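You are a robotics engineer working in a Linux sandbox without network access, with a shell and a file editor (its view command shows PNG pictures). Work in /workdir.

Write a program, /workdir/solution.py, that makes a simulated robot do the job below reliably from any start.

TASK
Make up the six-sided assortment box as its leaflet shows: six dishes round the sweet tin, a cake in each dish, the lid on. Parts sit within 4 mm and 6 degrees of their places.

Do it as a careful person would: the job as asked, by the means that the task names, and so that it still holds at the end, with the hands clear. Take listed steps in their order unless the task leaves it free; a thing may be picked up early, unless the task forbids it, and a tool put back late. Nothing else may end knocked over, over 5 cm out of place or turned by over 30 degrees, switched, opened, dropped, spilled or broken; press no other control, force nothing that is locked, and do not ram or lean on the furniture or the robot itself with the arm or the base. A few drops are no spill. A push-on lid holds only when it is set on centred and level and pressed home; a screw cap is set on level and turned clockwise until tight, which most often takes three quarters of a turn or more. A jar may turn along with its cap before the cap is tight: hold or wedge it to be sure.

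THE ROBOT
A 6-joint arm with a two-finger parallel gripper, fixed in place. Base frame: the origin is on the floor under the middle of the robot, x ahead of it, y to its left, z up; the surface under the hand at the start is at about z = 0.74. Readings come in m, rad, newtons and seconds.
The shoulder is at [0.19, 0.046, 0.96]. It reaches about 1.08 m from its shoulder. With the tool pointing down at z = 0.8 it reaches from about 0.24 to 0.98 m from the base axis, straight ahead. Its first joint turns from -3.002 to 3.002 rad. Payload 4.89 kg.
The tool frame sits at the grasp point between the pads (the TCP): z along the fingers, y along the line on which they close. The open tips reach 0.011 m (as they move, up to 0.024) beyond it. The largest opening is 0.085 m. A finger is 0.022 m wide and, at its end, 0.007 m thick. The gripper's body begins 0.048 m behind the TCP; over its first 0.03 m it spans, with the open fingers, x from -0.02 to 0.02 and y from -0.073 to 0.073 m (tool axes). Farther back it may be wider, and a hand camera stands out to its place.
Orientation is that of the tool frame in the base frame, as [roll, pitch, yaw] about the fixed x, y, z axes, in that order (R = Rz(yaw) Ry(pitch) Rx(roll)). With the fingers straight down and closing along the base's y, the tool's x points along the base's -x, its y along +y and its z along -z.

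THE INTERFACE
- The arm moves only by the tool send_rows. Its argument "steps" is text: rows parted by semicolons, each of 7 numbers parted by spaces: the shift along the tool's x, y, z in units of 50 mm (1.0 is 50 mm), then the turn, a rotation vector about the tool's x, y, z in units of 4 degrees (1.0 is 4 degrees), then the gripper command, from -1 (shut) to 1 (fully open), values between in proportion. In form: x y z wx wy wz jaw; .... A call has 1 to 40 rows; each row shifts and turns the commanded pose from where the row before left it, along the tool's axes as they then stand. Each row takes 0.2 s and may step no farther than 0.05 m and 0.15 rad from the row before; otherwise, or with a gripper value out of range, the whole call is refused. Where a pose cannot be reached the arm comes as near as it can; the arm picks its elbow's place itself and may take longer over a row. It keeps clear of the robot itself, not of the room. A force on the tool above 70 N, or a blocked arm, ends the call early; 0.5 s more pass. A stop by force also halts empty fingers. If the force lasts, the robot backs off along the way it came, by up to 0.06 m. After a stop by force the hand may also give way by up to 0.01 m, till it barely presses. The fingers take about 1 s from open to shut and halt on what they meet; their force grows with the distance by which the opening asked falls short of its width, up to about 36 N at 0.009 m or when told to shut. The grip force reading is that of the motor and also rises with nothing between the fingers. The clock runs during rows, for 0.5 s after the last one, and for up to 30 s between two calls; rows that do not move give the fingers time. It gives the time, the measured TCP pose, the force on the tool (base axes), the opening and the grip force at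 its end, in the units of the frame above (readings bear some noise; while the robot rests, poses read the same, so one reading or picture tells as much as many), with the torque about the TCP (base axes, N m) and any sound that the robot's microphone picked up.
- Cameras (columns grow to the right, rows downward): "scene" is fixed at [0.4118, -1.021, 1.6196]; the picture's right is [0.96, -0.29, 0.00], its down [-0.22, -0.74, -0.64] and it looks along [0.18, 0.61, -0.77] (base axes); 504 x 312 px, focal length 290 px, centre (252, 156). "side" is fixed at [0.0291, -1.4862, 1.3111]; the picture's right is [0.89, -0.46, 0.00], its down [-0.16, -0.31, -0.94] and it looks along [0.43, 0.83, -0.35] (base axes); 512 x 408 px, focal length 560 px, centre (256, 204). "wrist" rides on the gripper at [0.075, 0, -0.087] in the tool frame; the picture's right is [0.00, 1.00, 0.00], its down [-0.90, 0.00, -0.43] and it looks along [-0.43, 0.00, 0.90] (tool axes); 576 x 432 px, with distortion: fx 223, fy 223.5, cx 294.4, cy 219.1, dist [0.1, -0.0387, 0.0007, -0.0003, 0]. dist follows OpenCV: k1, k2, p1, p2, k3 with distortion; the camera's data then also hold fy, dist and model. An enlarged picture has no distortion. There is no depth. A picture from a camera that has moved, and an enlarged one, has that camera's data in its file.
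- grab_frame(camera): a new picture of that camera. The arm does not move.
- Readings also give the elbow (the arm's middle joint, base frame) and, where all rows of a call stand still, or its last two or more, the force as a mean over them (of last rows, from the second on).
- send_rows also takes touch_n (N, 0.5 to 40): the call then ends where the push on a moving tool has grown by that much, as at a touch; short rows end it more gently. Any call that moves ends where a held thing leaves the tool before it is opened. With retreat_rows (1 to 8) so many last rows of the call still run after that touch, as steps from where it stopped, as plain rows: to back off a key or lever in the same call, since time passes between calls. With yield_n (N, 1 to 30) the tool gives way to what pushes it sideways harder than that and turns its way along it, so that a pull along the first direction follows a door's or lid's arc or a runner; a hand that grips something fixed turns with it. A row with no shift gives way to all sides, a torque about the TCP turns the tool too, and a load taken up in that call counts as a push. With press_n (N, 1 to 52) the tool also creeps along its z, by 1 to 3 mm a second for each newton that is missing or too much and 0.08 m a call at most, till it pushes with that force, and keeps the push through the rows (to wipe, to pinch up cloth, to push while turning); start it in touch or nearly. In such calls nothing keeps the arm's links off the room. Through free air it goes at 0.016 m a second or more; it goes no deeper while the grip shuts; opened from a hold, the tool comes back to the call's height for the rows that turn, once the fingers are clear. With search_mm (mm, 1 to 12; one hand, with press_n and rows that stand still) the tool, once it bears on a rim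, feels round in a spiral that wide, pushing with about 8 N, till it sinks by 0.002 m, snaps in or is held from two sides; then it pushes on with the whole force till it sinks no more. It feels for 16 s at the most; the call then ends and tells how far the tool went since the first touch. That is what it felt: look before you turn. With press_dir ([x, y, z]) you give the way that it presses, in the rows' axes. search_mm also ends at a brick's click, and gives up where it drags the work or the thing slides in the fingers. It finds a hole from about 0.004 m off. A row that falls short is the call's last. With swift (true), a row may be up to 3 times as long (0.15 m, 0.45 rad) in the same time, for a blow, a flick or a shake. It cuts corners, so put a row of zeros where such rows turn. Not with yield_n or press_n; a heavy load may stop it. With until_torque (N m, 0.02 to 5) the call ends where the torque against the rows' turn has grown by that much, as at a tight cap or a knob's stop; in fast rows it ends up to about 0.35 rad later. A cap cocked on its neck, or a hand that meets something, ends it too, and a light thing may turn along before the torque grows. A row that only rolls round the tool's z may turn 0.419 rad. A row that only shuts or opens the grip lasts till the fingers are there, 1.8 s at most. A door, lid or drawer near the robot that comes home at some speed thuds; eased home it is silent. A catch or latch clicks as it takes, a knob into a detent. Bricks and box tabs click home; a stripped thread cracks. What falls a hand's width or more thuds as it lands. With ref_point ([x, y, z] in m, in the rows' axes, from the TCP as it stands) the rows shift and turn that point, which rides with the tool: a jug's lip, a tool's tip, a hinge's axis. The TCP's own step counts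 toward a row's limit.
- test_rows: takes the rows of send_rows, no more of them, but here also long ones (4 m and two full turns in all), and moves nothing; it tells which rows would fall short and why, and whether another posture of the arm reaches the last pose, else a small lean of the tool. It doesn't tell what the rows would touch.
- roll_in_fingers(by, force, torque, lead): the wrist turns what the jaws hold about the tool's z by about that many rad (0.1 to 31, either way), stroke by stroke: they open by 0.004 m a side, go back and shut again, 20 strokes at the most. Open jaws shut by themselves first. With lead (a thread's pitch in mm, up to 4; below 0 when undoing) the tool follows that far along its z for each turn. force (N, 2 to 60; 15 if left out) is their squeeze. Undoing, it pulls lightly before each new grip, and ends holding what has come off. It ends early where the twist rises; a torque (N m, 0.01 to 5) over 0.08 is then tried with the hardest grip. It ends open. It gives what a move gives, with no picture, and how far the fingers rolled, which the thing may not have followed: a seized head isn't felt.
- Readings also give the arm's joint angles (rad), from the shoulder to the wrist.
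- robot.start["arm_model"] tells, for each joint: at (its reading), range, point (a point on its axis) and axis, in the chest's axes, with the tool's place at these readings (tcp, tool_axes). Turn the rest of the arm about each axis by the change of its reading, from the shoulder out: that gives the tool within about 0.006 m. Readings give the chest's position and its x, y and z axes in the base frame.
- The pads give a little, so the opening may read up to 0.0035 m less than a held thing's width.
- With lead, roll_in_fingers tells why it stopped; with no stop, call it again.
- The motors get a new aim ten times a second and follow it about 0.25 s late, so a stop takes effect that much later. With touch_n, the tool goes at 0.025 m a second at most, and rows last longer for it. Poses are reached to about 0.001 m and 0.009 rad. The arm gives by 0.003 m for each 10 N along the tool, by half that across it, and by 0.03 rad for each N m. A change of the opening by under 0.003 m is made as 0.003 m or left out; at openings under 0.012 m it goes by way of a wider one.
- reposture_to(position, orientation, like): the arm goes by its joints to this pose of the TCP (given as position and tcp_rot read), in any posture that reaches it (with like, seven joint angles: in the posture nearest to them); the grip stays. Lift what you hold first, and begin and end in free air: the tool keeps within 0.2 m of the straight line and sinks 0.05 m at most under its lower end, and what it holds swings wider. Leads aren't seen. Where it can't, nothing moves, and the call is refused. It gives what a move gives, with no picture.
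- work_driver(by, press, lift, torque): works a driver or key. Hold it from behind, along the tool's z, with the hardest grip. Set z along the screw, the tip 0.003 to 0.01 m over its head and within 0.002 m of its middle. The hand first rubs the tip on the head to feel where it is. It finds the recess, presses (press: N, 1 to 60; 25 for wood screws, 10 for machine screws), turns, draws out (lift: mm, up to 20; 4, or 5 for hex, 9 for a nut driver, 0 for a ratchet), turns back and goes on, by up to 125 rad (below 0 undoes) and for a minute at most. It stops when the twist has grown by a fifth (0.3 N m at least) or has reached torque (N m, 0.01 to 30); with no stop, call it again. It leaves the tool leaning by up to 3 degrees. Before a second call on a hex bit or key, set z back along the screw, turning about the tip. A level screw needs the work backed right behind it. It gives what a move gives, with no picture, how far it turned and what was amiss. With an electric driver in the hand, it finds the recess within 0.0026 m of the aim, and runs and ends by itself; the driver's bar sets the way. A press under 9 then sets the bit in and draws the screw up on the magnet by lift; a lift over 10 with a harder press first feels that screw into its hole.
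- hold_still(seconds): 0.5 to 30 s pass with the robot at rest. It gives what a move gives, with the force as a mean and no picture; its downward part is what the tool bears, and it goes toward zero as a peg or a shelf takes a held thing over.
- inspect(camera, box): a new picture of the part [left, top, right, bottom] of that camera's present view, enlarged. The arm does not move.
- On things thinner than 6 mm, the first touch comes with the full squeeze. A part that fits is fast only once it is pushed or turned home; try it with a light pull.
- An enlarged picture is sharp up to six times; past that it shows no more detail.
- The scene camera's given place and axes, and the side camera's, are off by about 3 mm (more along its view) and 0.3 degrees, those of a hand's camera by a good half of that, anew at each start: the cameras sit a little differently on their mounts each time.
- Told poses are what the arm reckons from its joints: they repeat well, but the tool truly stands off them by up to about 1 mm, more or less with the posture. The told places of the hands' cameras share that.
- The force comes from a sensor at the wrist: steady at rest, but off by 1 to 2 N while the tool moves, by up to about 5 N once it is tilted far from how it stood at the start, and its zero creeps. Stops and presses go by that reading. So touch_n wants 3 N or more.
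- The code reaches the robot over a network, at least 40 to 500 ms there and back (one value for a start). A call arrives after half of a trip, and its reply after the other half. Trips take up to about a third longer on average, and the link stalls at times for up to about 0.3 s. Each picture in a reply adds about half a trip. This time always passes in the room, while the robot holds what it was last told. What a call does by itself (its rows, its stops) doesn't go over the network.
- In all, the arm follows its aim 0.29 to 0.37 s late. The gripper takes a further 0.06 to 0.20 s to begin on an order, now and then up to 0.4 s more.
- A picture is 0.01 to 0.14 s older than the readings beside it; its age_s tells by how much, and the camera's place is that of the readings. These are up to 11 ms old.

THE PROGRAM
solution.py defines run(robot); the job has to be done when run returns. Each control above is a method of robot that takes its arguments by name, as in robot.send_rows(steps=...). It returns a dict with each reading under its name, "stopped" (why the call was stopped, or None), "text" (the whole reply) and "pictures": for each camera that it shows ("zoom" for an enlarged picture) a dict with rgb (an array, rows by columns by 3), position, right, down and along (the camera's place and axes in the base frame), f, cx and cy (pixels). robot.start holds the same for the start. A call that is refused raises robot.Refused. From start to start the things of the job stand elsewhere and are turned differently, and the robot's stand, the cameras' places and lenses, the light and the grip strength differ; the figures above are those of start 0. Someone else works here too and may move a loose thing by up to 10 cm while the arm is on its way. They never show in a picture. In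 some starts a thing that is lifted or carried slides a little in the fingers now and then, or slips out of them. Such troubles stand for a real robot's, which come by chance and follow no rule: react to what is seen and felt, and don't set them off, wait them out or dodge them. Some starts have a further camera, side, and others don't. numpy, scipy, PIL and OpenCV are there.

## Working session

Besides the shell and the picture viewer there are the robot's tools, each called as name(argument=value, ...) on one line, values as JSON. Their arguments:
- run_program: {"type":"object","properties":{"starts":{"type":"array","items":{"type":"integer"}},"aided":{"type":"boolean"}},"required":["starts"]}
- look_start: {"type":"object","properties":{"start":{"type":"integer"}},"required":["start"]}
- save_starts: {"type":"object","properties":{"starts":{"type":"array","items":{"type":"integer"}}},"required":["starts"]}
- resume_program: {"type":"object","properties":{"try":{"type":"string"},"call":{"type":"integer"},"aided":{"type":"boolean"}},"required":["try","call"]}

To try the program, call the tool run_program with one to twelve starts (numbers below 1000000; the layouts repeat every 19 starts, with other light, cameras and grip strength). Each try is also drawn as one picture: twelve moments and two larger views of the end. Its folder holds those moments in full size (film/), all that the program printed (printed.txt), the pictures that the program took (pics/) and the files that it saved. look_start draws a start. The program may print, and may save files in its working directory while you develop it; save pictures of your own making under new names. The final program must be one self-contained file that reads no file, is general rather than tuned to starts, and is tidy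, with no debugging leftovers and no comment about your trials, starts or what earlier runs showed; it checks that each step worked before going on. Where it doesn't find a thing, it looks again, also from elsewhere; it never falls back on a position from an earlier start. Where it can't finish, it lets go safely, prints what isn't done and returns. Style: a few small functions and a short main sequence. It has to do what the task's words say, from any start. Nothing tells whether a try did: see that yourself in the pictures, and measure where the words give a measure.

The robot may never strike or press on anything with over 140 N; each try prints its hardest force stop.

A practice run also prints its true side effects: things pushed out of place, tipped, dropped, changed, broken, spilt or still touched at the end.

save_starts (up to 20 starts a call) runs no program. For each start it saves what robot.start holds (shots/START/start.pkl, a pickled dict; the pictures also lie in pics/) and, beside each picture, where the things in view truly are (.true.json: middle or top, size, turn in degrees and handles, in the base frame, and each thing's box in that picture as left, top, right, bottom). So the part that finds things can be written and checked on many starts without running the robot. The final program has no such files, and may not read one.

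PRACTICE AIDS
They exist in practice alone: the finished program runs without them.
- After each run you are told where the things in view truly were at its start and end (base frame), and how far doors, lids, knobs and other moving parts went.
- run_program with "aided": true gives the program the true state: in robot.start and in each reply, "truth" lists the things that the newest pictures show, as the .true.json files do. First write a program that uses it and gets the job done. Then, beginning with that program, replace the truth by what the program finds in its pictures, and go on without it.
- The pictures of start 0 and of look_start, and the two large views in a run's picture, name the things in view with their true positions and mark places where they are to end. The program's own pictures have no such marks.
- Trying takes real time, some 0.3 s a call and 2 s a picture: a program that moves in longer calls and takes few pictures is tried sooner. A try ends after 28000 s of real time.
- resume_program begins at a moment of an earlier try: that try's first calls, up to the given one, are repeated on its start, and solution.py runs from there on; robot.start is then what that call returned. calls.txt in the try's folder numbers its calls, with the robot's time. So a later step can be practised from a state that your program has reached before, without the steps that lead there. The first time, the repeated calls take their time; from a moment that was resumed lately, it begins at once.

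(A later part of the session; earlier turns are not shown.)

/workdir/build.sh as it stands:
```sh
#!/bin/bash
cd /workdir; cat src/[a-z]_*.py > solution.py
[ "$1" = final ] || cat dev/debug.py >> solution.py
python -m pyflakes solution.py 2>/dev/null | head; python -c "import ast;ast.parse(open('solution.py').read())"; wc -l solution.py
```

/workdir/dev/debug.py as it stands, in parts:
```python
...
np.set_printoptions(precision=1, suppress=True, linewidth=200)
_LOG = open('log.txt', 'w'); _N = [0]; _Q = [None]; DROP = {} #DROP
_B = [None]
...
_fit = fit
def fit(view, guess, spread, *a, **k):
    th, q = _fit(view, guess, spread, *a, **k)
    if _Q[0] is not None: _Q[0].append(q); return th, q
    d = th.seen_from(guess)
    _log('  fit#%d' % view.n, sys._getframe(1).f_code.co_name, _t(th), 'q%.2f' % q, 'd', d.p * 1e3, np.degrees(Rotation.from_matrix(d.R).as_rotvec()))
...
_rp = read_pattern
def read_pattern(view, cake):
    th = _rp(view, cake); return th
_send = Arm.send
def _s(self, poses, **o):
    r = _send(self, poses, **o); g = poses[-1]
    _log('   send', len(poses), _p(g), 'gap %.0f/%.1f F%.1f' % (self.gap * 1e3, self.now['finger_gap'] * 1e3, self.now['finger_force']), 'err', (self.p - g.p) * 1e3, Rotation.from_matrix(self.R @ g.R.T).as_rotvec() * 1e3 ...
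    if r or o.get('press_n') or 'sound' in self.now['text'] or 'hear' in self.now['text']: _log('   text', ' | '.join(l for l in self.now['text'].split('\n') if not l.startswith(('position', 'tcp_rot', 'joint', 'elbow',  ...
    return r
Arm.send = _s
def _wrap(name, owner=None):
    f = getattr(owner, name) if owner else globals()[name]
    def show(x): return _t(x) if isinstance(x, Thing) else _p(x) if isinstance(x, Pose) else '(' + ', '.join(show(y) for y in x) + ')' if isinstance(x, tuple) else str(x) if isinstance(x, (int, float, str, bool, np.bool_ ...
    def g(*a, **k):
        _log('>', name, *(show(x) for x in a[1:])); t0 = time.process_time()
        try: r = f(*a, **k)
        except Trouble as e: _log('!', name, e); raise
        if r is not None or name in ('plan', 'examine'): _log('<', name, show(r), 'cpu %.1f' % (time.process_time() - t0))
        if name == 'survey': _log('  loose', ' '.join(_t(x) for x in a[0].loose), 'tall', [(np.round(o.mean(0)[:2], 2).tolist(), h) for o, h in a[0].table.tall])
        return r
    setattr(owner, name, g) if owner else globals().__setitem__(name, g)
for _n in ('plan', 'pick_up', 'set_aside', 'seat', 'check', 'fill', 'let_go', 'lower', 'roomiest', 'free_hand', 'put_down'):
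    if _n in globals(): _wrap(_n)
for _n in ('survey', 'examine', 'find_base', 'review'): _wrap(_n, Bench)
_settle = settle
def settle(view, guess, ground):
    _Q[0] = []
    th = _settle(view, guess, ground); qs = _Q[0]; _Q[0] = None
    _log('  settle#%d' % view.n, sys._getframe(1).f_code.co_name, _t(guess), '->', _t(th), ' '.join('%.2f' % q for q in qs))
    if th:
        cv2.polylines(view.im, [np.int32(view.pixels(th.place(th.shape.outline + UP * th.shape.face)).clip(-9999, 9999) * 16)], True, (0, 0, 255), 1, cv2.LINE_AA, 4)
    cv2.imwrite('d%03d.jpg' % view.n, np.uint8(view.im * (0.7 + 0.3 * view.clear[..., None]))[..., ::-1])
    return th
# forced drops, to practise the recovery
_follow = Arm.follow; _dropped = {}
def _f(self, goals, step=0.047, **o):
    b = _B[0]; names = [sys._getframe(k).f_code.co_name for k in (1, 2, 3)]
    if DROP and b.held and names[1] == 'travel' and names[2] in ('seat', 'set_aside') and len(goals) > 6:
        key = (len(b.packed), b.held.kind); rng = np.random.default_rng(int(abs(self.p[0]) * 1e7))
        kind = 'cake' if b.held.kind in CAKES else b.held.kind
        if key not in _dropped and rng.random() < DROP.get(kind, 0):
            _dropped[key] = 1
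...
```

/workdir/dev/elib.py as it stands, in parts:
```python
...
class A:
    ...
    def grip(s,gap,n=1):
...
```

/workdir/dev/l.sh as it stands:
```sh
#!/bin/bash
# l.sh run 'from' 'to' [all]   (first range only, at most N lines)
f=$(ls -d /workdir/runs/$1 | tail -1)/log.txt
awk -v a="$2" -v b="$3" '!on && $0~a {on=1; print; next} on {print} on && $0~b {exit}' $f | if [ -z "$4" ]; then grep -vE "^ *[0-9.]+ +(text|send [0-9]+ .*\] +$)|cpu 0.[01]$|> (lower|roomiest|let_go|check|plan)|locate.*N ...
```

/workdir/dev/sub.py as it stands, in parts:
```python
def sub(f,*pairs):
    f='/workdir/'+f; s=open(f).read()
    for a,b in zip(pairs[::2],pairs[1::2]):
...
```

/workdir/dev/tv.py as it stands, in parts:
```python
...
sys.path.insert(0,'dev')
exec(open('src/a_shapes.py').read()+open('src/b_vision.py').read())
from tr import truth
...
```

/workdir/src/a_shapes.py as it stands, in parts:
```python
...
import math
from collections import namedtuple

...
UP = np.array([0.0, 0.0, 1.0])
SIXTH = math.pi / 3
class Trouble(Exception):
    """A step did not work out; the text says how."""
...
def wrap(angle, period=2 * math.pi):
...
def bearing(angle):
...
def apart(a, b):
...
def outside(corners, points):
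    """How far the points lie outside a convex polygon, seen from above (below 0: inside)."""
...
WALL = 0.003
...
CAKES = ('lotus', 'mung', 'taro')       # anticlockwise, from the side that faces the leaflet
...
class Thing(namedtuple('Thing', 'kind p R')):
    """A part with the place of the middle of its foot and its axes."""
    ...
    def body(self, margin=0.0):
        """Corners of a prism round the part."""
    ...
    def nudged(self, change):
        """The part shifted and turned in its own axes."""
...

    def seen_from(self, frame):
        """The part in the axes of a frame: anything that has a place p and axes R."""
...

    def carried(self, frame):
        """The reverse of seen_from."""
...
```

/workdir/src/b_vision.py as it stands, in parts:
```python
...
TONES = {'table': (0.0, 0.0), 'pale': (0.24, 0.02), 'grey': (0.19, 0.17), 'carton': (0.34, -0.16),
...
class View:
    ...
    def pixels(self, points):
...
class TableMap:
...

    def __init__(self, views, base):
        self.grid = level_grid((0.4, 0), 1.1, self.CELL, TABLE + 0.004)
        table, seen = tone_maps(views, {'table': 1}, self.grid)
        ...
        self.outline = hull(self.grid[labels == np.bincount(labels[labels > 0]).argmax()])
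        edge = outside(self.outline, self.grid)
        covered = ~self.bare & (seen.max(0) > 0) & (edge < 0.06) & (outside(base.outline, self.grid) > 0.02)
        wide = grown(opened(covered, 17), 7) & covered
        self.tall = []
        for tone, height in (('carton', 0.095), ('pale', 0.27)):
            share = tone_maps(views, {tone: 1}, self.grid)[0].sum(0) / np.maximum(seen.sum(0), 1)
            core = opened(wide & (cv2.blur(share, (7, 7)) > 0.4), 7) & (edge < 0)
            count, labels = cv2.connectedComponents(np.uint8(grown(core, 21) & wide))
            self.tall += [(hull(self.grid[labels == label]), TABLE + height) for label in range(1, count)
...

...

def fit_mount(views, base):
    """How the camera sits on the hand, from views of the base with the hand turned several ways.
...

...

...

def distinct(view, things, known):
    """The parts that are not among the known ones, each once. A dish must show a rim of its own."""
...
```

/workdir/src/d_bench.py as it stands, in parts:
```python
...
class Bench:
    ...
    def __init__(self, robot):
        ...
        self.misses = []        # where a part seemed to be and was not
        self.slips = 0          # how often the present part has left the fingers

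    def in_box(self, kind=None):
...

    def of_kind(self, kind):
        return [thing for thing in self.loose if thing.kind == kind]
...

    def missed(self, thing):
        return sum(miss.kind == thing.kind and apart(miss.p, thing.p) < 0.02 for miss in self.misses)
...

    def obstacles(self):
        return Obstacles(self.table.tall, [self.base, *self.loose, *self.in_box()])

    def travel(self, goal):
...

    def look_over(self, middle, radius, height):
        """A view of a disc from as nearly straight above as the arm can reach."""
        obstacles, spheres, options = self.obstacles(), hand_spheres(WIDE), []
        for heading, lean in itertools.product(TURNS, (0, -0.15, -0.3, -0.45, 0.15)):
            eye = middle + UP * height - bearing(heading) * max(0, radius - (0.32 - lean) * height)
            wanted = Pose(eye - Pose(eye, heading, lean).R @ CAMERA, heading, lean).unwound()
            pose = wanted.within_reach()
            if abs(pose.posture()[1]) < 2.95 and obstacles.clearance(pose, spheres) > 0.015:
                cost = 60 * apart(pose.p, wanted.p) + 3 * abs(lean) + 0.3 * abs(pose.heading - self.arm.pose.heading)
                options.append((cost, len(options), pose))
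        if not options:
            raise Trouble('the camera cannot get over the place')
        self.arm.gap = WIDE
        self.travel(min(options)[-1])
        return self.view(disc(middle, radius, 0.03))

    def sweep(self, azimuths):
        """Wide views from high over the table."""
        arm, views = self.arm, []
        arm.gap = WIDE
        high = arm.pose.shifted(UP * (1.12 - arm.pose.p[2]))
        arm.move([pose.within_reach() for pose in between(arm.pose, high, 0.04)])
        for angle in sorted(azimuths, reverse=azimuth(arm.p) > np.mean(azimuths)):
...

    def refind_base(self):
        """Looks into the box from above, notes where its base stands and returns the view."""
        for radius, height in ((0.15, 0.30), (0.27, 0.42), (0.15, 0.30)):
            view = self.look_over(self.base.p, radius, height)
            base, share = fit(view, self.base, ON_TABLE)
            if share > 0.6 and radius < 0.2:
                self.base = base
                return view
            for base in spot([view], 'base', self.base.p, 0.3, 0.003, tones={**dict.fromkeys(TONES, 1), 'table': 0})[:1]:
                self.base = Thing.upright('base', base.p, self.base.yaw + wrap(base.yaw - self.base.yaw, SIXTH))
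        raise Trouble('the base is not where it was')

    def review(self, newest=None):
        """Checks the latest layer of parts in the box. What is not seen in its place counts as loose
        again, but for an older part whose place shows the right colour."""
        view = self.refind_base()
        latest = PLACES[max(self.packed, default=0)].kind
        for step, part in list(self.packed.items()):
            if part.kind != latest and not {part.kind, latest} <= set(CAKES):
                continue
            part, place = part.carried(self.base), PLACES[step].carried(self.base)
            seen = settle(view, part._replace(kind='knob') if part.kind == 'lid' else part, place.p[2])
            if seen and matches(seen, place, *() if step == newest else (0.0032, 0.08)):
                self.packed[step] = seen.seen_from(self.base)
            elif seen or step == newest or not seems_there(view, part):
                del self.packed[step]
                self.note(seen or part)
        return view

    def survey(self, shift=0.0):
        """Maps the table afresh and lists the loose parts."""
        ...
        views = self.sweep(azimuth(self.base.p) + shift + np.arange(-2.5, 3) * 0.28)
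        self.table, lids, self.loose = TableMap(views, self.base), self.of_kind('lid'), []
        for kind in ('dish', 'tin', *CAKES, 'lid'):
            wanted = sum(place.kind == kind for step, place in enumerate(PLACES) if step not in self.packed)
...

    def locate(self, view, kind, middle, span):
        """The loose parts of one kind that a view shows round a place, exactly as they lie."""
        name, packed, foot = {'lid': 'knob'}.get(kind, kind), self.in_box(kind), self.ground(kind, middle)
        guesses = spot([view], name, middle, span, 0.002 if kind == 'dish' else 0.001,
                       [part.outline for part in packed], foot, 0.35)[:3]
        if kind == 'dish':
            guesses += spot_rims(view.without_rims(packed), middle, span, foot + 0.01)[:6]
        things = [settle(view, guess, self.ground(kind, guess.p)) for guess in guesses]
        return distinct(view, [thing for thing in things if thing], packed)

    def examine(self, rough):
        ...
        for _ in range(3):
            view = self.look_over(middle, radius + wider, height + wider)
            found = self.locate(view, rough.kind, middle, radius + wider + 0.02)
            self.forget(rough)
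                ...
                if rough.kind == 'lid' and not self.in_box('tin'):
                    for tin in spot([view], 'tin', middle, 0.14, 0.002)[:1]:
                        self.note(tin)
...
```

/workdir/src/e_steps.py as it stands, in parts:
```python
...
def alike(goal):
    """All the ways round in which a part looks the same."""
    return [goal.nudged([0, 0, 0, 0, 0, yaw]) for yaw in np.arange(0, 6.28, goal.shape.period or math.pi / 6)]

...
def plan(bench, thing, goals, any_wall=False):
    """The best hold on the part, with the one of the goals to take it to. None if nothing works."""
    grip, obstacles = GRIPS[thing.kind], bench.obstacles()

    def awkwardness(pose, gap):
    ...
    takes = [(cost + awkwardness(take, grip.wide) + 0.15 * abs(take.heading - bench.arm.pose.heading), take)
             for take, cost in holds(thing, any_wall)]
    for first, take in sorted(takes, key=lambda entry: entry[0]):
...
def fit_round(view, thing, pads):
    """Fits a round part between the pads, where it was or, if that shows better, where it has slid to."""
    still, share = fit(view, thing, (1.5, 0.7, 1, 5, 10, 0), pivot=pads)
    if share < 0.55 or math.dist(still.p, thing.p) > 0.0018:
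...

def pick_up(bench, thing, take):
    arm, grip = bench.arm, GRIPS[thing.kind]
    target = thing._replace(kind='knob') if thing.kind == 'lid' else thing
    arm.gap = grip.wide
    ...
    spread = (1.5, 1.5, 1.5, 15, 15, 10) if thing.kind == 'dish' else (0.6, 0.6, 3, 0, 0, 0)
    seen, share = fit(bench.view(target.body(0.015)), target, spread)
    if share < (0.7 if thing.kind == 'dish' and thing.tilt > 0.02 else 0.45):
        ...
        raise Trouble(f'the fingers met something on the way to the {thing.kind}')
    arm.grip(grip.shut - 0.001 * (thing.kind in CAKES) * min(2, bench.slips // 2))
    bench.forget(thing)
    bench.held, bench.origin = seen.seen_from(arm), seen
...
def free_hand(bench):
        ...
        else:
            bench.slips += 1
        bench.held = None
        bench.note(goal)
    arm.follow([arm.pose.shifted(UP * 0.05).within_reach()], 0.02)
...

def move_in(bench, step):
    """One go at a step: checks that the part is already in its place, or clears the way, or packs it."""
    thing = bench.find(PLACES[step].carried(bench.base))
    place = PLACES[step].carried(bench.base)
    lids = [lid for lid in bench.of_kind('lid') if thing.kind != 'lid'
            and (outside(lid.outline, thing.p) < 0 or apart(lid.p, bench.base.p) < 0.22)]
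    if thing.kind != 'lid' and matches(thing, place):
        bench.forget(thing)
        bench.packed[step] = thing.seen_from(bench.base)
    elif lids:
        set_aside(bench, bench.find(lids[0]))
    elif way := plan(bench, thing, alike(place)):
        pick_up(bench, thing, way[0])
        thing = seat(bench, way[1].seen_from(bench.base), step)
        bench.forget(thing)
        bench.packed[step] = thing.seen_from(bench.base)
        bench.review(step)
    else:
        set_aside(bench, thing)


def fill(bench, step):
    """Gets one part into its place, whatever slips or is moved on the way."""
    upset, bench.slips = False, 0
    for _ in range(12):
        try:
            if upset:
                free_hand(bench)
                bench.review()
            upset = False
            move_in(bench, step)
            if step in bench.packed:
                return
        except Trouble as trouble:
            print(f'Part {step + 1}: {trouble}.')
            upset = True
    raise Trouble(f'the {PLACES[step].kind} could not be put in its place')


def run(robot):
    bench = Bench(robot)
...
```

```bash
cd /workdir && mkdir -p dev/bak1 && cp src/*.py dev/debug.py dev/bak1/ && cat > dev/p.py <<'E'
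exec(open('/workdir/dev/sub.py').read())
def cut(f,a,b,new):
    f='/workdir/'+f; s=open(f).read(); i=s.index(a); j=s.index(b,i) if b else len(s); open(f,'w').write(s[:i]+new+s[j:])
cut('src/b_vision.py','def fit(view','def fit_mount','''def fit(views, guess, spread, reaches=(0.004, 0.002, 0.001), pivot=None):
    """Moves the part onto its edges in the pictures. spread says, in mm and mrad, how far the guess may
    be off along and about its own axes, or the pivot's. Returns the part and its agreement."""
    def moved(change):
        if pivot is None:
            return guess.nudged(1e-3 * change * spread)
        return guess.seen_from(pivot).carried(pivot.nudged(1e-3 * change * spread))

    def errors(change):
        thing = moved(change)
        return np.concatenate([misfit(view, thing, found) for view, found in zip(views, traces)])

    change = np.zeros(6)
    for reach in reaches:
        traces = [trace(view, moved(change), reach) for view in views]
        for _ in range(6):
            left = errors(change)
            slopes = np.array([errors(change + step) - left for step in np.eye(6) / 100]).T * 100
            weighted = slopes.T * 2 / (1 + (left / (250 * reach)) ** 2)
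            change -= np.linalg.solve(weighted @ slopes + np.eye(6), weighted @ left + change)
    return moved(change), np.mean([agreement(view, moved(change)) for view in views])


''')
cut('src/b_vision.py','def read_pattern','def distinct','''def read_pattern(view, cake):
    """The cake turned so that one of the six dots on its top points along x. None if no pattern shows."""
    cell, span = 0.00025, 0.024
    light = sample(view.rgb.mean(2), view.pixels(cake.place(level_grid((0, 0), span, cell, cake.shape.face))))
    grooves = np.sqrt(np.maximum(0, cv2.GaussianBlur(light, (0, 0), 3) - cv2.GaussianBlur(light, (0, 0), 1.2)))
    yaws = np.radians(np.arange(60))
    ring = bearing(np.arange(16) * math.pi / 8)
    dots = (0.012 * bearing(yaws[:, None] + np.arange(6) * SIXTH))[:, :, None] + 0.0034 * ring
    lines = np.concatenate([dots.reshape(60, -1, 3), np.tile(0.006 * ring, (60, 2, 1))], 1)
    middles = level_grid((0, 0), 0.003, 0.0005, 0).reshape(-1, 1, 1, 3)
    score = sample(grooves, ((middles + lines)[..., :2] + span) / cell).mean(2).max(0)
    yaw = yaws[score.argmax()]
    if score.max() < 1.2 * score[abs(wrap(yaws - yaw, SIXTH)) > 0.25].max():
        return None
    return cake.turned(yaw)


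def lid_round(views, knob):
    """The clear lid, at the turn at which its faint edges show best round its knob."""
    def shown(lid):
        traces = [trace(view, lid, 0.0015) for view in views]
        return sum(len(found.point) / max(found.shown, 12) for found in traces)

    lid = max((knob._replace(kind='lid').turned(yaw) for yaw in np.radians(np.arange(0, 60, 2))), key=shown)
    return fit(views, lid, (0.15, 0.15, 0, 0, 0, 30), (0.002, 0.001))[0]


ON_TABLE = np.array([3, 3, 0, 0, 0, 60])        # how unsure a guess is: x, y, z and the three turns
RAISED = np.array([5, 5, 10, 0, 0, 100])
TILTED = np.array([5, 5, 10, 200, 200, 100])
COARSE = (0.006, 0.003, 0.0015, 0.001)          # how far to look for edges, round by round


def settle(views, guess, ground):
    """The part as it lies near the guess: on the ground, raised or tilted. None if it is not there."""
    eye, face = views[0].eye, guess.shape.face

    def upright(thing, z):
        ray = thing.place(UP * face) - eye
        return Thing.upright(thing.kind, eye + ray * (z + face - eye[2]) / ray[2] - UP * face, thing.yaw)

    def best(starts, spread, reaches, among=views):
        spread = spread * [1, 1, 1, 1, 1, not guess.shape.round]
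        return max((fit(among, start, spread, reaches, start.nudged([0, 0, face, 0, 0, 0])) for start in starts),
                   key=lambda entry: entry[1])

    rough = best([guess], RAISED if guess.shape.round else TILTED, (0.008, *COARSE[1:]), views[:1])[0]
    thing, share = best([upright(guess, ground), upright(rough, ground)], ON_TABLE, (0.004, 0.002, 0.001))
    if share < 0.88 or guess.kind in CAKES:
        raised, better = best([rough] + [upright(rough, ground + z) for z in (0.005, 0.013, 0.021, 0.03)], TILTED, COARSE)
        if raised.tilt < 0.09 and guess.shape.round:
            raised, better = best([upright(raised, raised.p[2])], RAISED, (0.002, 0.001))
        if raised.top > ground + guess.shape.top + 0.003 and better > share + (0 if guess.kind in CAKES else 0.1):
            thing, share = raised, better
    if share < (0.45 if guess.kind in CAKES else 0.6):
        return None
    if guess.kind == 'knob':
        return lid_round(views, thing)
    return read_pattern(views[0], thing) if guess.kind in CAKES else thing


''')
sub('src/a_shapes.py','''    def seen_from(self, frame):''','''    def turned(self, yaw):
        return self.nudged([0, 0, 0, 0, 0, yaw])

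    def seen_from(self, frame):''')
sub('src/b_vision.py',
"    def __init__(self, views, base):\n","    def __init__(self, views):\n",
"""        edge = outside(self.outline, self.grid)
        covered = ~self.bare & (seen.max(0) > 0)""","""        self.tall = []

    def find_tall(self, views, base):
        edge, seen = outside(self.outline, self.grid), tone_maps(views, {}, self.grid)[1]
        covered = ~self.bare & (seen.max(0) > 0)""",
"""        wide = grown(opened(covered, 17), 7) & covered
        self.tall = []
""","""        wide = grown(opened(covered, 17), 7) & covered
""",
"    def __init__(self, views):\n","    def __init__(self, views, tall=()):\n","        self.tall = []\n","        self.tall = list(tall)\n")
cut('src/d_bench.py','    def look_over','    def sweep','''    def look_over(self, middle, radius, height):
        """Two views of a disc: from as nearly straight above as the arm can reach, and from beside that."""
        obstacles, spheres, options = self.obstacles(), hand_spheres(WIDE), []
        for heading, lean, side in itertools.product(TURNS, (0, -0.15, -0.3, -0.45, 0.15), (-0.4, 0.4)):
            eye = middle + UP * height - bearing(heading) * max(0, radius - (0.32 - lean) * height)
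            wanted = Pose(eye - Pose(eye, heading, lean).R @ CAMERA, heading, lean).unwound()
            first = wanted.within_reach()
            beside = first.shifted(first.R[:, 1] * side * height)
            second = beside.within_reach()
            if all(abs(pose.posture()[1]) < 2.95 and obstacles.clearance(pose, spheres) > 0.015 for pose in (first, second)):
                cost = (60 * apart(first.p, wanted.p) + 30 * apart(second.p, beside.p) + 3 * abs(lean)
                        + 0.3 * abs(first.heading - self.arm.pose.heading) + apart(second.p, SHOULDER))
                options.append((cost, len(options), first, second))
        if not options:
            raise Trouble('the camera cannot get over the place')
        self.arm.gap, views = WIDE, []
        for pose in min(options)[2:]:
            self.travel(pose)
            views.append(self.view(disc(middle, radius, 0.05)))
        return views

''')
cut('src/d_bench.py','    def refind_base','    def survey','''    def refind_base(self):
        """Looks into the box from above, notes where its base stands and returns the views."""
        for radius, height in ((0.15, 0.30), (0.27, 0.42), (0.15, 0.30)):
            views = self.look_over(self.base.p, radius, height)
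            base, share = fit(views, self.base, ON_TABLE)
            if share > 0.55 and radius < 0.2:
                self.base = base
                return views
            for base in spot(views, 'base', self.base.p, 0.3, 0.003, tones={**dict.fromkeys(TONES, 1), 'table': 0})[:1]:
                self.base = Thing.upright('base', base.p, self.base.yaw + wrap(base.yaw - self.base.yaw, SIXTH))
        raise Trouble('the base is not where it was')

    def review(self, newest=None):
        """Checks the latest layer of parts in the box. What is not seen in its place counts as loose
        again, but for an older part whose place shows the right colour."""
        views = self.refind_base()
        latest = PLACES[max(self.packed, default=0)].kind
        for step, part in list(self.packed.items()):
            if part.kind != latest and not {part.kind, latest} <= set(CAKES):
                continue
            part, place = part.carried(self.base), PLACES[step].carried(self.base)
            seen = settle(views, part._replace(kind='knob') if part.kind == 'lid' else part, place.p[2])
            if seen and matches(seen, place, *() if step == newest else (0.0032, 0.08)):
                self.packed[step] = seen.seen_from(self.base)
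            elif seen or step == newest or not seems_there(views[0], part):
                del self.packed[step]
                self.note(seen or part)
        return views

''')
sub('src/d_bench.py',
"""        self.table, lids, self.loose = TableMap(views, self.base), self.of_kind('lid'), []
""","""        self.table = TableMap(views, self.table.tall if self.table else [])
        if not self.table.tall:
            self.table.find_tall(views, self.base)
        lids, self.loose = self.of_kind('lid'), []
""",
"    def locate(self, view, kind","    def locate(self, views, kind",
"that a view shows round","that a pair of views shows round",
"guesses = spot([view], name","guesses = spot(views[:1], name",
"spot_rims(view.without_rims","spot_rims(views[0].without_rims",
"[settle(view, guess, self.ground","[settle(views, guess, self.ground",
"distinct(view, [","distinct(views[0], [",
"""            view = self.look_over(middle, radius + wider, height + wider)
            found = self.locate(view,""","""            views = self.look_over(middle, radius + wider, height + wider)
            found = self.locate(views,""",
"spot([view], 'tin'","spot(views, 'tin'",
"""        self.slips = 0          # how often the present part has left the fingers
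""","""        self.failures = Counter()       # goes that did not work out, by step
""")
sub('src/a_shapes.py',"import namedtuple","import Counter, namedtuple")
s=open('/workdir/src/e_steps.py').read()
import re
s=s.replace('fit(view, ','fit([view], ').replace('fit(bench.view(target.body(0.015)), ','fit([bench.view(target.body(0.015))], ')
open('/workdir/src/e_steps.py','w').write(s)
sub('src/e_steps.py',
"[goal.nudged([0, 0, 0, 0, 0, yaw]) for","[goal.turned(yaw) for",
'''    grip, obstacles = GRIPS[thing.kind], bench.obstacles()
''','''    grip, obstacles, others = GRIPS[thing.kind], bench.obstacles(), bench.obstacles(thing)
    shutting = np.concatenate([hand_spheres(gap) for gap in np.linspace(grip.shut, grip.wide, 4)])
''',
"""             for take, cost in holds(thing, any_wall)]""","""             for take, cost in holds(thing, any_wall) if others.clearance(take, shutting) > 0]""",
"""    arm.grip(grip.shut - 0.001 * (thing.kind in CAKES) * min(2, bench.slips // 2))
""","""    arm.grip(grip.shut - 0.001 * (thing.kind in CAKES) * min(2, bench.failures[bench.next_step()] // 2))
    if thing.kind == 'dish' and arm.now['finger_gap'] > WALL + 0.0015:
        arm.grip(grip.wide)
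        raise Trouble('the fingers caught more than the dish')
""",
"""        else:
            bench.slips += 1
""","",
"""    pick_up(bench, thing, take)
    bench.travel""","""    pick_up(bench, thing, take)
    bench.origin = goal
    bench.travel""")
sub('src/d_bench.py',
"""    def obstacles(self):
        return Obstacles(self.table.tall, [self.base, *self.loose, *self.in_box()])
""","""    def obstacles(self, but=None):
        return Obstacles(self.table.tall, [thing for thing in (self.base, *self.loose, *self.in_box()) if thing is not but])
""",
"""    def of_kind(self""","""    def next_step(self):
        return next((step for step in range(len(PLACES)) if step not in self.packed), None)

    def of_kind(self""")
cut('src/e_steps.py','def move_in',None,'''def move_in(bench, step):
    """One go at a step: clears the way for its part, or finds it in its place already, or packs it."""
    place = PLACES[step].carried(bench.base)
    for lid in bench.of_kind('lid') if place.kind != 'lid' else []:
        if apart(lid.p, bench.base.p) < 0.22 and apart(lid := bench.find(lid), bench.base.p) < 0.22:
            return set_aside(bench, lid)
    thing = bench.find(place)
    place = PLACES[step].carried(bench.base)
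    way = plan(bench, thing, alike(place))
    lids = [lid for lid in bench.of_kind('lid') if lid is not thing and outside(lid.outline, thing.p) < 0.05 * (not way)]
    if thing.kind != 'lid' and matches(thing, place):
        bench.pack(step, thing)
    elif lids:
        set_aside(bench, bench.find(lids[0]))
    elif not way or thing.kind == 'lid' and thing.tilt > 0.03:
        set_aside(bench, thing)
    else:
        pick_up(bench, thing, way[0])
        bench.pack(step, seat(bench, way[1].seen_from(bench.base), step))
        bench.review(step)


def pack_all(bench):
    """Works through the steps in their order, whatever slips or is moved on the way."""
    goes, upset = Counter(), False
    while (step := bench.next_step()) is not None:
        goes[step] += 1
        if goes[step] > 14:
            raise Trouble(f'the {PLACES[step].kind} could not be put in its place')
        try:
            if upset:
                free_hand(bench)
                bench.review()
            upset = False
            move_in(bench, bench.next_step())
        except Trouble as trouble:
            print(f'Part {step + 1}: {trouble}.')
            bench.failures[step] += 1
            upset = True


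def run(robot):
    bench = Bench(robot)
    try:
        bench.find_base()
        bench.survey()
        leaflet = max(bench.table.tall, key=lambda entry: entry[1])[0]
        bench.base = min(alike(bench.base), key=lambda base: apart(leaflet.mean(0), base.place([0.1, 0, 0])))
        pack_all(bench)
    except Trouble as trouble:
        free_hand(bench)
        print(f'Not done: {trouble}. Still to pack:',
              ', '.join(place.kind for step, place in enumerate(PLACES) if step not in bench.packed))
''')
sub('src/e_steps.py',"apart(lid := bench.find(lid), bench.base.p)","apart((lid := bench.find(lid)).p, bench.base.p)")
sub('src/d_bench.py',"""    def missed(self""","""    def pack(self, step, thing):
        self.forget(thing)
        self.packed[step] = thing.seen_from(self.base)

    def missed(self""")
sub('dev/debug.py',
"""def fit(view, guess, spread, *a, **k):
    th, q = _fit(view, guess, spread, *a, **k)
    if _Q[0] is not None: _Q[0].append(q); return th, q
""","""def fit(views, guess, spread, *a, **k):
    th, q = _fit(views, guess, spread, *a, **k); view = views[0]
    if _Q[0] is not None: _Q[0].append(q); return th, q
""",
"""def settle(view, guess, ground):
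    _Q[0] = []
    th = _settle(view, guess, ground);""","""def settle(views, guess, ground):
    _Q[0] = []; view = views[0]
    th = _settle(views, guess, ground);""",
"'check', 'fill',","'check', 'move_in',")
E
python dev/p.py && ./build.sh
```

```text
1327 solution.py
```

```bash
cd /workdir && sed -i "s/DROP = {} #DROP/DROP = {'dish':0.5,'cake':0.5,'tin':1,'lid':0.6} #DROP/" solution.py
```

```text
(no output)
```

run_program(starts=[37,20,33,35,28], aided=true)

```text
start 37: the program ran to its end; ended at 1456 s after 844 calls; force stops 0; side effects: none; picture: runs/025_start37/film.png
truly, at the start (base frame, m): assortment box base middle [0.768, -0.408, 0.752], turned -87.0 degrees; wedge dish middle [0.447, -0.235, 0.749], turned 135.0 degrees; wedge dish middle [0.708, 0.0, 0.749], turned 127.0 degrees; wedge dish middle [0.659, -0.181, 0.749], turned 81.0 degrees; wedge dish middle [0.506, 0.018, 0.749], turned -84.0 degrees; wedge dish middle [0.834, -0.159, 0.749], turned -90.0 degrees; wedge dish middle [0.939, -0.058, 0.749], turned 83.0 degrees; lotus cake middle [0.572, -0.496, 0.761], turned -101.0 degrees; mung bean cake middle [0.487, -0.841, 0.755], turned -144.0 degrees; taro cake middle [0.471, -0.386, 0.755], turned 79.0 degrees; lotus cake middle [0.565, -0.656, 0.761], turned -16.0 degrees; mung bean cake middle [0.549, -0.58, 0.76], turned 150.0 degrees; taro cake middle [0.411, -0.624, 0.755], turned -10.0 degrees; round sweet tin middle [0.774, -0.705, 0.762], turned -104.0 degrees; assortment box lid middle [0.779, -0.701, 0.778], turned -61.0 degrees; cake board middle [0.582, -0.61, 0.743], turned -90.0 degrees
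truly, at the end (base frame, m): assortment box base middle [0.767, -0.407, 0.752], turned -87.0 degrees; wedge dish middle [0.73, -0.347, 0.754], turned 33.0 degrees; wedge dish middle [0.799, -0.344, 0.754], turned -27.0 degrees; wedge dish middle [0.735, -0.467, 0.754], turned 154.0 degrees; wedge dish middle [0.697, -0.41, 0.754], turned 93.0 degrees; wedge dish middle [0.837, -0.403, 0.754], turned -87.0 degrees; wedge dish middle [0.805, -0.465, 0.754], turned -147.0 degrees; lotus cake middle [0.842, -0.401, 0.764], turned -87.0 degrees; mung bean cake middle [0.735, -0.473, 0.764], turned 152.0 degrees; taro cake middle [0.726, -0.343, 0.764], turned 93.0 degrees; lotus cake middle [0.693, -0.411, 0.764], turned -27.0 degrees; mung bean cake middle [0.801, -0.34, 0.764], turned 153.0 degrees; taro cake middle [0.808, -0.47, 0.764], turned -28.0 degrees; round sweet tin middle [0.768, -0.407, 0.767], turned -98.0 degrees; assortment box lid middle [0.767, -0.407, 0.79], turned -86.0 degrees; assortment box leaflet middle [1.014, -0.4, 0.873], turned -90.0 degrees
Part 1: the move was stopped: forced drop.
Part 1: the move was stopped: stopped in row 5: the held thing left the tool; the commanded pose is now the measured one.
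Part 2: the move was stopped: forced drop.
Part 2: the dish no longer lies where it was.
Part 5: the move was stopped: forced drop.
Part 6: the move was stopped: stopped in row 5: the held thing left the tool; the commanded pose is now the measured one.
Part 6: the move was stopped: forced drop.
Part 7: the move was stopped: forced drop.
Part 12: the move was stopped: forced drop.
Part 14: the move was stopped: forced drop.
Part 14: the move was stopped: forced drop.
Part 8: the move was stopped: forced drop.
Part 14: the move was stopped: stopped in row 5: the held thing left the tool; the commanded pose is now the measured one.
t 1455 views 300 packed 14
err d0.3/0 d0.7/0 d1.7/0 d0.7/0 d2.4/1 d0.7/0 t1.0/0 l2.1/0 m0.2/0 t1.1/0 l0.9/0 m2.2/1 t0.2/1 l0.0/1

start 20: the program ran to its end; ended at 1151 s after 721 calls; force stops 0; side effects: none; picture: runs/025_start20/film.png
truly, at the start (base frame, m): assortment box base middle [0.763, 0.089, 0.752], turned -93.0 degrees; wedge dish middle [0.531, 0.35, 0.749], turned -59.0 degrees; wedge dish middle [0.545, 0.501, 0.749], turned 90.0 degrees; wedge dish middle [0.716, 0.319, 0.749], turned 103.0 degrees; wedge dish middle [0.689, 0.478, 0.749], turned -112.0 degrees; wedge dish middle [0.834, 0.323, 0.749], turned -91.0 degrees; wedge dish middle [0.928, 0.479, 0.749], turned 118.0 degrees; lotus cake middle [0.462, 0.142, 0.755], turned -150.0 degrees; mung bean cake middle [0.485, -0.144, 0.755], turned 123.0 degrees; taro cake middle [0.576, -0.241, 0.761], turned -174.0 degrees; lotus cake middle [0.482, -0.009, 0.755], turned -22.0 degrees; mung bean cake middle [0.587, 0.163, 0.755], turned 31.0 degrees; taro cake middle [0.547, -0.307, 0.76], turned 100.0 degrees; round sweet tin middle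 [0.783, -0.224, 0.762], turned -93.0 degrees; assortment box lid middle [0.78, -0.185, 0.778], turned -60.0 degrees; cake board middle [0.582, -0.11, 0.743], turned -90.0 degrees
truly, at the end (base frame, m): assortment box base middle [0.765, 0.089, 0.752], turned -94.0 degrees; wedge dish middle [0.736, 0.152, 0.754], turned 26.0 degrees; wedge dish middle [0.545, 0.501, 0.749], turned 90.0 degrees; wedge dish middle [0.835, 0.085, 0.754], turned -94.0 degrees; wedge dish middle [0.65, 0.288, 0.749], turned 84.0 degrees; wedge dish middle [0.804, 0.147, 0.754], turned -34.0 degrees; wedge dish middle [0.928, 0.479, 0.749], turned 118.0 degrees; lotus cake middle [0.462, 0.142, 0.755], turned -150.0 degrees; mung bean cake middle [0.485, -0.144, 0.755], turned 123.0 degrees; taro cake middle [0.576, -0.241, 0.761], turned -174.0 degrees; lotus cake middle [0.482, -0.009, 0.755], turned -22.0 degrees; mung bean cake middle [0.587, 0.163, 0.755], turned 31.0 degrees; taro cake middle [0.547, -0.307, 0.76], turned 100.0 degrees; round sweet tin middle [0.783, -0.224, 0.762], turned -93.0 degrees; assortment box lid middle [0.78, -0.185, 0.778], turned -60.0 degrees; assortment box leaflet middle [1.014, 0.1, 0.873], turned -90.0 degrees
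Part 1: the move was stopped: forced drop.
Part 3: the move was stopped: forced drop.
Part 4: the move was stopped: forced drop.
Part 3: the dish does not go down into its place.
Part 3: the dish does not go down into its place.
Part 3: the dish does not go down into its place.
Part 3: the dish does not go down into its place.
Part 3: the dish does not go down into its place.
Part 3: the dish does not go down into its place.
Part 3: the dish does not go down into its place.
Part 3: the dish does not go down into its place.
Part 3: the dish does not go down into its place.
Part 3: the dish does not go down into its place.
Part 3: the dish does not go down into its place.
Part 3: the dish does not go down into its place.
Not done: the dish could not be put in its place. Still to pack: dish, dish, dish, dish, tin, lotus, mung, taro, lotus, mung, taro, lid
t 1150 views 198 packed 2
err d0.9/0 d0.1/0 d1.7/0 d71.0/0 d121.5/0 d70.8/0 t313.5/0 l369.6/12 m220.3/5 t427.0/20 l232.4/12 m192.5/5 t343.8/20 l274.4/26

start 33: the program ran to its end; ended at 2459 s after 1342 calls; force stops 0; side effects: none; picture: runs/025_start33/film.png
truly, at the start (base frame, m): assortment box base middle [0.756, -0.033, 0.752], turned -90.0 degrees; wedge dish middle [0.611, 0.193, 0.749], turned -94.0 degrees; wedge dish middle [0.464, 0.33, 0.749], turned 137.0 degrees; wedge dish middle [0.928, 0.365, 0.749], turned -74.0 degrees; wedge dish middle [0.715, 0.362, 0.749], turned 87.0 degrees; wedge dish middle [0.769, 0.223, 0.749], turned -160.0 degrees; wedge dish middle [0.819, 0.38, 0.749], turned 93.0 degrees; lotus cake middle [0.502, -0.049, 0.755], turned 112.0 degrees; mung bean cake middle [0.434, -0.216, 0.755], turned 84.0 degrees; taro cake middle [0.491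, 0.051, 0.755], turned -73.0 degrees; lotus cake middle [0.49, -0.129, 0.755], turned 84.0 degrees; mung bean cake middle [0.476, -0.357, 0.755], turned -124.0 degrees; taro cake middle [0.472, -0.504, 0.755], turned -46.0 degrees; round sweet tin middle [0.781, -0.314, 0.762], turned -106.0 degrees; assortment box lid middle [0.78, -0.285, 0.778], turned -60.0 degrees; cake board middle [0.582, -0.21, 0.743], turned -90.0 degrees
truly, at the end (base frame, m): assortment box base middle [0.758, -0.034, 0.752], turned -90.0 degrees; wedge dish middle [0.794, 0.026, 0.754], turned -30.0 degrees; wedge dish middle [0.689, -0.032, 0.754], turned 90.0 degrees; wedge dish middle [0.79, -0.091, 0.754], turned -149.0 degrees; wedge dish middle [0.723, 0.027, 0.754], turned 30.0 degrees; wedge dish middle [0.828, -0.034, 0.754], turned -90.0 degrees; wedge dish middle [0.722, -0.093, 0.755], turned 151.0 degrees; lotus cake middle [0.502, -0.049, 0.755], turned 112.0 degrees; mung bean cake middle [0.434, -0.216, 0.755], turned 84.0 degrees; taro cake middle [0.491, 0.051, 0.755], turned -73.0 degrees; lotus cake middle [0.49, -0.129, 0.755], turned 84.0 degrees; mung bean cake middle [0.476, -0.357, 0.755], turned -124.0 degrees; taro cake middle [0.472, -0.504, 0.755], turned -46.0 degrees; round sweet tin middle [0.75, -0.077, 0.786], turned -105.0 degrees; assortment box lid middle [0.756, 0.356, 0.778], turned -60.0 degrees; cake board middle [0.582, -0.21, 0.743], turned -90.0 degrees
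Part 3: the move was stopped: forced drop.
Part 4: the move was stopped: stopped in row 7: the held thing left the tool; the commanded pose is now the measured one.
Part 5: the move was stopped: forced drop.
Part 6: the move was stopped: forced drop.
Part 6: the move was stopped: stopped in row 6: the held thing left the tool; the commanded pose is now the measured one.
Part 7: the move was stopped: forced drop.
Part 7: the move was stopped: forced drop.
Part 7: no dish was found.
Part 6: no dish was found.
Part 6: no dish was found.
Part 6: no dish was found.
Part 6: no dish was found.
Part 6: no dish was found.
Part 6: no dish was found.
Part 6: no dish was found.
Part 6: no dish was found.
Part 6: no dish was found.
Part 6: no dish was found.
Not done: the dish could not be put in its place. Still to pack: dish, tin, lotus, mung, taro, lotus, mung, taro, lid
t 2458 views 586 packed 5
err d0.0/0 d1.2/0 d0.4/0 d2.2/0 d1.9/1 d4.7/1 t43.7/0 l331.3/22 m437.8/6 t230.4/17 l181.6/22 m309.5/6 t339.4/17 l390.0/30

start 35: the program ran to its end; ended at 1327 s after 719 calls; force stops 0; side effects: none; picture: runs/025_start35/film.png
truly, at the start (base frame, m): assortment box base middle [0.774, -0.315, 0.752], turned -90.0 degrees; wedge dish middle [0.482, 0.016, 0.749], turned -95.0 degrees; wedge dish middle [0.592, -0.008, 0.749], turned -85.0 degrees; wedge dish middle [0.708, -0.076, 0.749], turned 73.0 degrees; wedge dish middle [0.714, 0.087, 0.749], turned -102.0 degrees; wedge dish middle [0.856, -0.055, 0.749], turned -86.0 degrees; wedge dish middle [0.923, 0.117, 0.749], turned 123.0 degrees; lotus cake middle [0.565, -0.144, 0.755], turned 59.0 degrees; mung bean cake middle [0.449, -0.34, 0.755], turned -77.0 degrees; taro cake middle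 [0.506, -0.229, 0.755], turned -98.0 degrees; lotus cake middle [0.549, -0.349, 0.76], turned -118.0 degrees; mung bean cake middle [0.572, -0.623, 0.761], turned -109.0 degrees; taro cake middle [0.543, -0.702, 0.759], turned 139.0 degrees; round sweet tin middle [0.73, -0.634, 0.762], turned -94.0 degrees; assortment box lid middle [0.78, -0.585, 0.778], turned -60.0 degrees; flat sweet carton middle [0.74, 0.27, 0.785], turned 0.0 degrees
truly, at the end (base frame, m): assortment box base middle [0.772, -0.316, 0.752], turned -89.0 degrees; wedge dish middle [0.702, -0.316, 0.754], turned 91.0 degrees; wedge dish middle [0.736, -0.255, 0.754], turned 31.0 degrees; wedge dish middle [0.841, -0.316, 0.754], turned -90.0 degrees; wedge dish middle [0.738, -0.377, 0.754], turned 150.0 degrees; wedge dish middle [0.807, -0.255, 0.754], turned -29.0 degrees; wedge dish middle [0.807, -0.376, 0.754], turned -149.0 degrees; lotus cake middle [0.696, -0.317, 0.764], turned 92.0 degrees; mung bean cake middle [0.809, -0.251, 0.764], turned -88.0 degrees; taro cake middle [0.732, -0.252, 0.764], turned -89.0 degrees; lotus cake middle [0.846, -0.315, 0.764], turned -147.0 degrees; mung bean cake middle [0.736, -0.381, 0.764], turned -89.0 degrees; taro cake middle [0.81, -0.381, 0.764], turned 151.0 degrees; round sweet tin middle [0.773, -0.315, 0.767], turned -68.0 degrees; assortment box lid middle [0.771, -0.315, 0.79], turned -89.0 degrees; cake board middle [0.582, -0.51, 0.743], turned -90.0 degrees
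Part 1: the move was stopped: forced drop.
Part 2: the move was stopped: forced drop.
Part 7: the move was stopped: forced drop.
Part 8: the move was stopped: stopped in row 4: the held thing left the tool; the commanded pose is now the measured one.
Part 10: the move was stopped: forced drop.
Part 11: the move was stopped: forced drop.
Part 13: the move was stopped: forced drop.
Part 14: the move was stopped: forced drop.
t 1326 views 252 packed 14
err d1.6/1 d1.1/0 d1.0/0 d1.2/0 d0.2/1 d1.1/0 t1.4/0 l1.0/2 m0.9/1 t1.4/0 l1.1/1 m0.7/0 t0.9/0 l1.4/0

start 28: the program ran to its end; ended at 2056 s after 1322 calls; force stops 0; side effects: none; picture: runs/025_start28/film.png
truly, at the start (base frame, m): assortment box base middle [0.87, -0.201, 0.752], turned -89.0 degrees; wedge dish middle [0.622, -0.008, 0.749], turned 88.0 degrees; wedge dish middle [0.56, 0.179, 0.749], turned -7.0 degrees; wedge dish middle [0.836, 0.025, 0.749], turned 91.0 degrees; wedge dish middle [0.773, 0.195, 0.749], turned -83.0 degrees; wedge dish middle [0.948, 0.029, 0.749], turned -101.0 degrees; wedge dish middle [0.893, 0.204, 0.749], turned 84.0 degrees; lotus cake middle [0.555, -0.212, 0.755], turned 66.0 degrees; mung bean cake middle [0.648, -0.373, 0.76], turned 8.0 degrees; taro cake middle [0.472, -0.363, 0.755], turned -141.0 degrees; lotus cake middle [0.663, -0.121, 0.755], turned 139.0 degrees; mung bean cake middle [0.569, -0.29, 0.755], turned -10.0 degrees; taro cake middle [0.668, -0.63, 0.761], turned 141.0 degrees; round sweet tin middle [0.773, -0.594, 0.762], turned -121.0 degrees; assortment box lid middle [0.88, -0.485, 0.778], turned -60.0 degrees; cake board middle [0.682, -0.41, 0.743], turned -90.0 degrees
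truly, at the end (base frame, m): assortment box base middle [0.869, -0.2, 0.752], turned -90.0 degrees; wedge dish middle [0.904, -0.139, 0.754], turned -30.0 degrees; wedge dish middle [0.8, -0.199, 0.754], turned 90.0 degrees; wedge dish middle [0.939, -0.2, 0.754], turned -90.0 degrees; wedge dish middle [0.834, -0.14, 0.754], turned 30.0 degrees; wedge dish middle [0.905, -0.26, 0.754], turned -150.0 degrees; wedge dish middle [0.834, -0.26, 0.754], turned 150.0 degrees; lotus cake middle [0.555, -0.212, 0.755], turned 66.0 degrees; mung bean cake middle [0.648, -0.373, 0.76], turned 8.0 degrees; taro cake middle [0.472, -0.363, 0.755], turned -141.0 degrees; lotus cake middle [0.663, -0.121, 0.755], turned 139.0 degrees; mung bean cake middle [0.569, -0.29, 0.755], turned -10.0 degrees; taro cake middle [0.668, -0.63, 0.761], turned 141.0 degrees; round sweet tin middle [0.774, -0.311, 0.768], turned 162.0 degrees; assortment box lid middle [0.88, -0.486, 0.778], turned -60.0 degrees; cake board middle [0.682, -0.41, 0.743], turned -90.0 degrees
Part 3: the move was stopped: forced drop.
Part 4: the move was stopped: forced drop.
Part 5: the dish no longer lies where it was.
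Part 6: the move was stopped: forced drop.
Part 7: the move was stopped: forced drop.
Part 7: no tin was found.
Part 7: no tin was found.
Part 7: no tin was found.
Part 7: no tin was found.
Part 7: no tin was found.
Part 7: no tin was found.
Part 7: no tin was found.
Part 7: no tin was found.
Part 7: no tin was found.
Part 7: no tin was found.
Part 7: no tin was found.
Part 7: no tin was found.
Part 7: no tin was found.
Not done: the tin could not be put in its place. Still to pack: tin, lotus, mung, taro, lotus, mung, taro, lid
t 2055 views 591 packed 6
err d0.0/0 d0.4/0 d0.6/0 d1.4/0 d0.6/0 d1.2/0 t146.1/0 l291.9/11 m351.3/22 t425.7/9 l153.0/11 m212.9/22 t436.1/9 l286.2/30
```

```bash
cd /workdir; N=300 W=150 dev/l.sh 025_start20 '> move_in 3' 'zzz' | awk '/DROP/{on=1} on' | grep -vE "send 1 |refind|> review|< review" | head -42
```

```text
 313.0 DROP dish(697.3 93.5 z35.3 y176.4 t0.4)
 313.0 ! seat the move was stopped: forced drop
 313.0 ! move_in the move was stopped: forced drop
 313.0 > free_hand
 322.1 > move_in 2
 322.1 > examine dish(697.3 93.6 z5.0 y176.4 t0.0)
 327.6 settle#68 locate dish(699.3 103.6 z5.0 y180.0 t0.0) -> dish(702.7 108.9 z19.4 y-179.6 t12.3) 0.88 0.34 0.54 0.92 0.92 0.92 0.92 0.92
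 327.6 settle#68 locate dish(700.3 107.1 z15.0 y180.0 t0.0) -> dish(702.7 108.9 z19.4 y-179.6 t12.3) 0.88 0.53 0.53 0.92 0.92 0.92 0.92 0.92
 327.6 settle#68 locate dish(682.3 104.1 z15.0 y50.0 t0.0) -> dish(698.7 106.6 z18.5 y60.4 t11.8) 0.54 0.12 0.30 0.68 0.34 0.68 0.68 0.59
 327.6 < examine dish(702.7 108.9 z19.4 y-179.6 t12.3) cpu 3.4
 327.6 > set_aside dish(702.7 108.9 z19.4 y-179.6 t12.3)
 327.6 > survey
 355.8 settle#70 locate dish(695.5 102.5 z5.0 y-175.0 t0.0) -> dish(702.4 108.9 z19.4 y-179.7 t12.3) 0.96 0.36 0.33 0.98 0.97 0.97 0.97 0.98
 355.8 settle#70 locate dish(699.5 103.5 z15.0 y180.0 t0.0) -> dish(702.5 108.9 z19.5 y-179.7 t12.3) 0.97 0.33 0.32 0.98 0.96 0.97 0.97 0.97
 355.8 settle#70 locate dish(735.5 151.5 z15.0 y115.0 t0.0) -> dish(739.7 153.7 z5.0 y116.2 t0.0) 0.82 0.70 0.79 0.57 0.78 0.64 0.69 0.58
 355.8 settle#70 locate dish(828.5 97.5 z15.0 y-5.0 t0.0) -> dish(835.4 84.0 z5.0 y-3.9 t0.0) 0.83 0.17 0.86 0.47 0.55 0.54 0.52 0.58
 355.8 loose dish(702.4 108.9 z19.4 y-179.7 t12.3) dish(542.6 504.2 z0.0 y180.0 t0.0) dish(930.6 480.2 z0.0 y-155.0 t0.0) dish(578.6 76.2 z0.0 y0.0 t0
 355.8 > pick_up dish(702.7 108.9 z19.4 y-179.6 t12.3) [736 105 z55.9 h1.59 l0.05 r-0.01]
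 367.7 fit#78 pick_up dish(702.4 108.7 z19.4 y-179.4 t12.6) q0.95 d [0.3 0.1 0.1] [-0.3 -0.1 0.1]
 370.2 send 7 [736 105 z55.9 h1.59 l0.06 r-0.01] gap 26/26.5 F0.0 err [ 0.3 -0.3 0.1] [-0.7 -5.3 0.3] f [0.1 0.8 0.2] T 
 374.6 fit#79 see_held dish(702.8 109.4 z47.9 y-179.3 t13.3) q1.00 d [-0.2 -0.3 -1.3] [-0.4 0.5 0.2]
 377.8 fit#80 see_held dish(644.5 290.1 z30.1 y-179.3 t0.2) q1.00 d [-0.1 -0.3 -0.2] [0.2 0.1 0.1]
 381.4 send 12 [684 292 z33.5 h1.57 l-0.12 r0.13] gap 0/2.7 F22.2 err [ 0.4 -0.5 0.1] [-3.6 1.1 -1.1] f [-0.4 -0.5 0.7] T 
 385.6 > move_in 2
 385.6 > examine dish(645.4 289.5 z0.2 y-179.7 t0.2)
 390.1 settle#81 locate dish(645.4 289.5 z0.0 y180.0 t0.0) -> dish(645.9 289.4 z0.0 y-179.9 t0.0) 0.92 0.92 0.92
 390.1 settle#81 locate dish(645.4 288.0 z10.0 y180.0 t0.0) -> dish(645.9 289.4 z0.0 y-179.9 t0.0) 0.92 0.92 0.92
 390.1 settle#81 locate dish(627.4 285.0 z10.0 y50.0 t0.0) -> dish(641.9 287.1 z0.0 y60.1 t0.0) 0.37 0.13 0.66 0.38 0.66 0.66 0.66 0.28
 390.1 < examine dish(645.9 289.4 z0.0 y-179.9 t0.0) cpu 2.3
 390.1 > pick_up dish(645.9 289.4 z0.0 y-179.9 t0.0) [684 289 z30.8 h1.57 l-0.00 r0.12]
 395.8 fit#83 pick_up dish(645.8 289.0 z0.3 y-179.9 t0.2) q1.00 d [0.1 0.4 0.3] [-0.1 -0.2 0. ]
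 398.4 send 7 [684 289 z30.9 h1.57 l0.00 r0.12] gap 26/26.5 F0.1 err [ 0.5 0.9 -0.3] [-1.3 -6. -5.1] f [-0.7 -0.3 1.1] T 
 402.9 fit#84 see_held dish(645.8 289.4 z43.9 y-179.6 t0.2) q1.00 d [-0.3 -0.6 -1.4] [0.1 0.7 0.3]
 402.9 > seat dish(-35.0 60.6 z-735.0 y120.0 t0.0) 2
 406.5 fit#85 see_held dish(734.6 151.0 z35.1 y116.1 t0.4) q0.83 d [-0.1 -0.2 -0. ] [0.1 0.1 0.1]
 406.5 fit#85 seat base(765.1 88.3 z0.0 y-4.0 t0.0) q1.00 d [-0.4 -0.2 0. ] [ 0. 0. -0.]
 410.1 send 11 [751 116 z37.3 h0.45 l0.00 r0.13] gap 0/2.7 F23.3 err [ 0.3 0. 17.3] [3.3 1. 2.2] f [1.1 0.6 1.2] T STOP stopped in row 7: the force on
 413.0 fit#86 see_held dish(734.5 151.3 z35.6 y116.1 t0.2) q0.82 d [-0. 0.2 0.1] [ 0.1 -0. 0.1]
 413.0 fit#86 seat base(765.1 88.3 z0.0 y-3.9 t0.0) q0.94 d [0. 0. 0.] [0. 0. 0.]
 416.6 send 11 [751 116 z37.2 h0.45 l0.00 r0.13] gap 0/2.7 F23.5 err [-0.2 0. 17.2] [-3.9 -1.4 1.5] f [ 0.7 -0.4 0.9] T STOP stopped in row 6: the for
 419.5 fit#87 see_held dish(734.6 150.9 z35.3 y116.3 t0.5) q0.87 d [-0. 0.2 0.5] [ 0.3 -0.1 0.2]
 419.5 fit#87 seat base(765.1 88.7 z0.0 y-3.9 t0.0) q0.94 d [-0.1 0.3 0. ] [0. 0. 0.]
```

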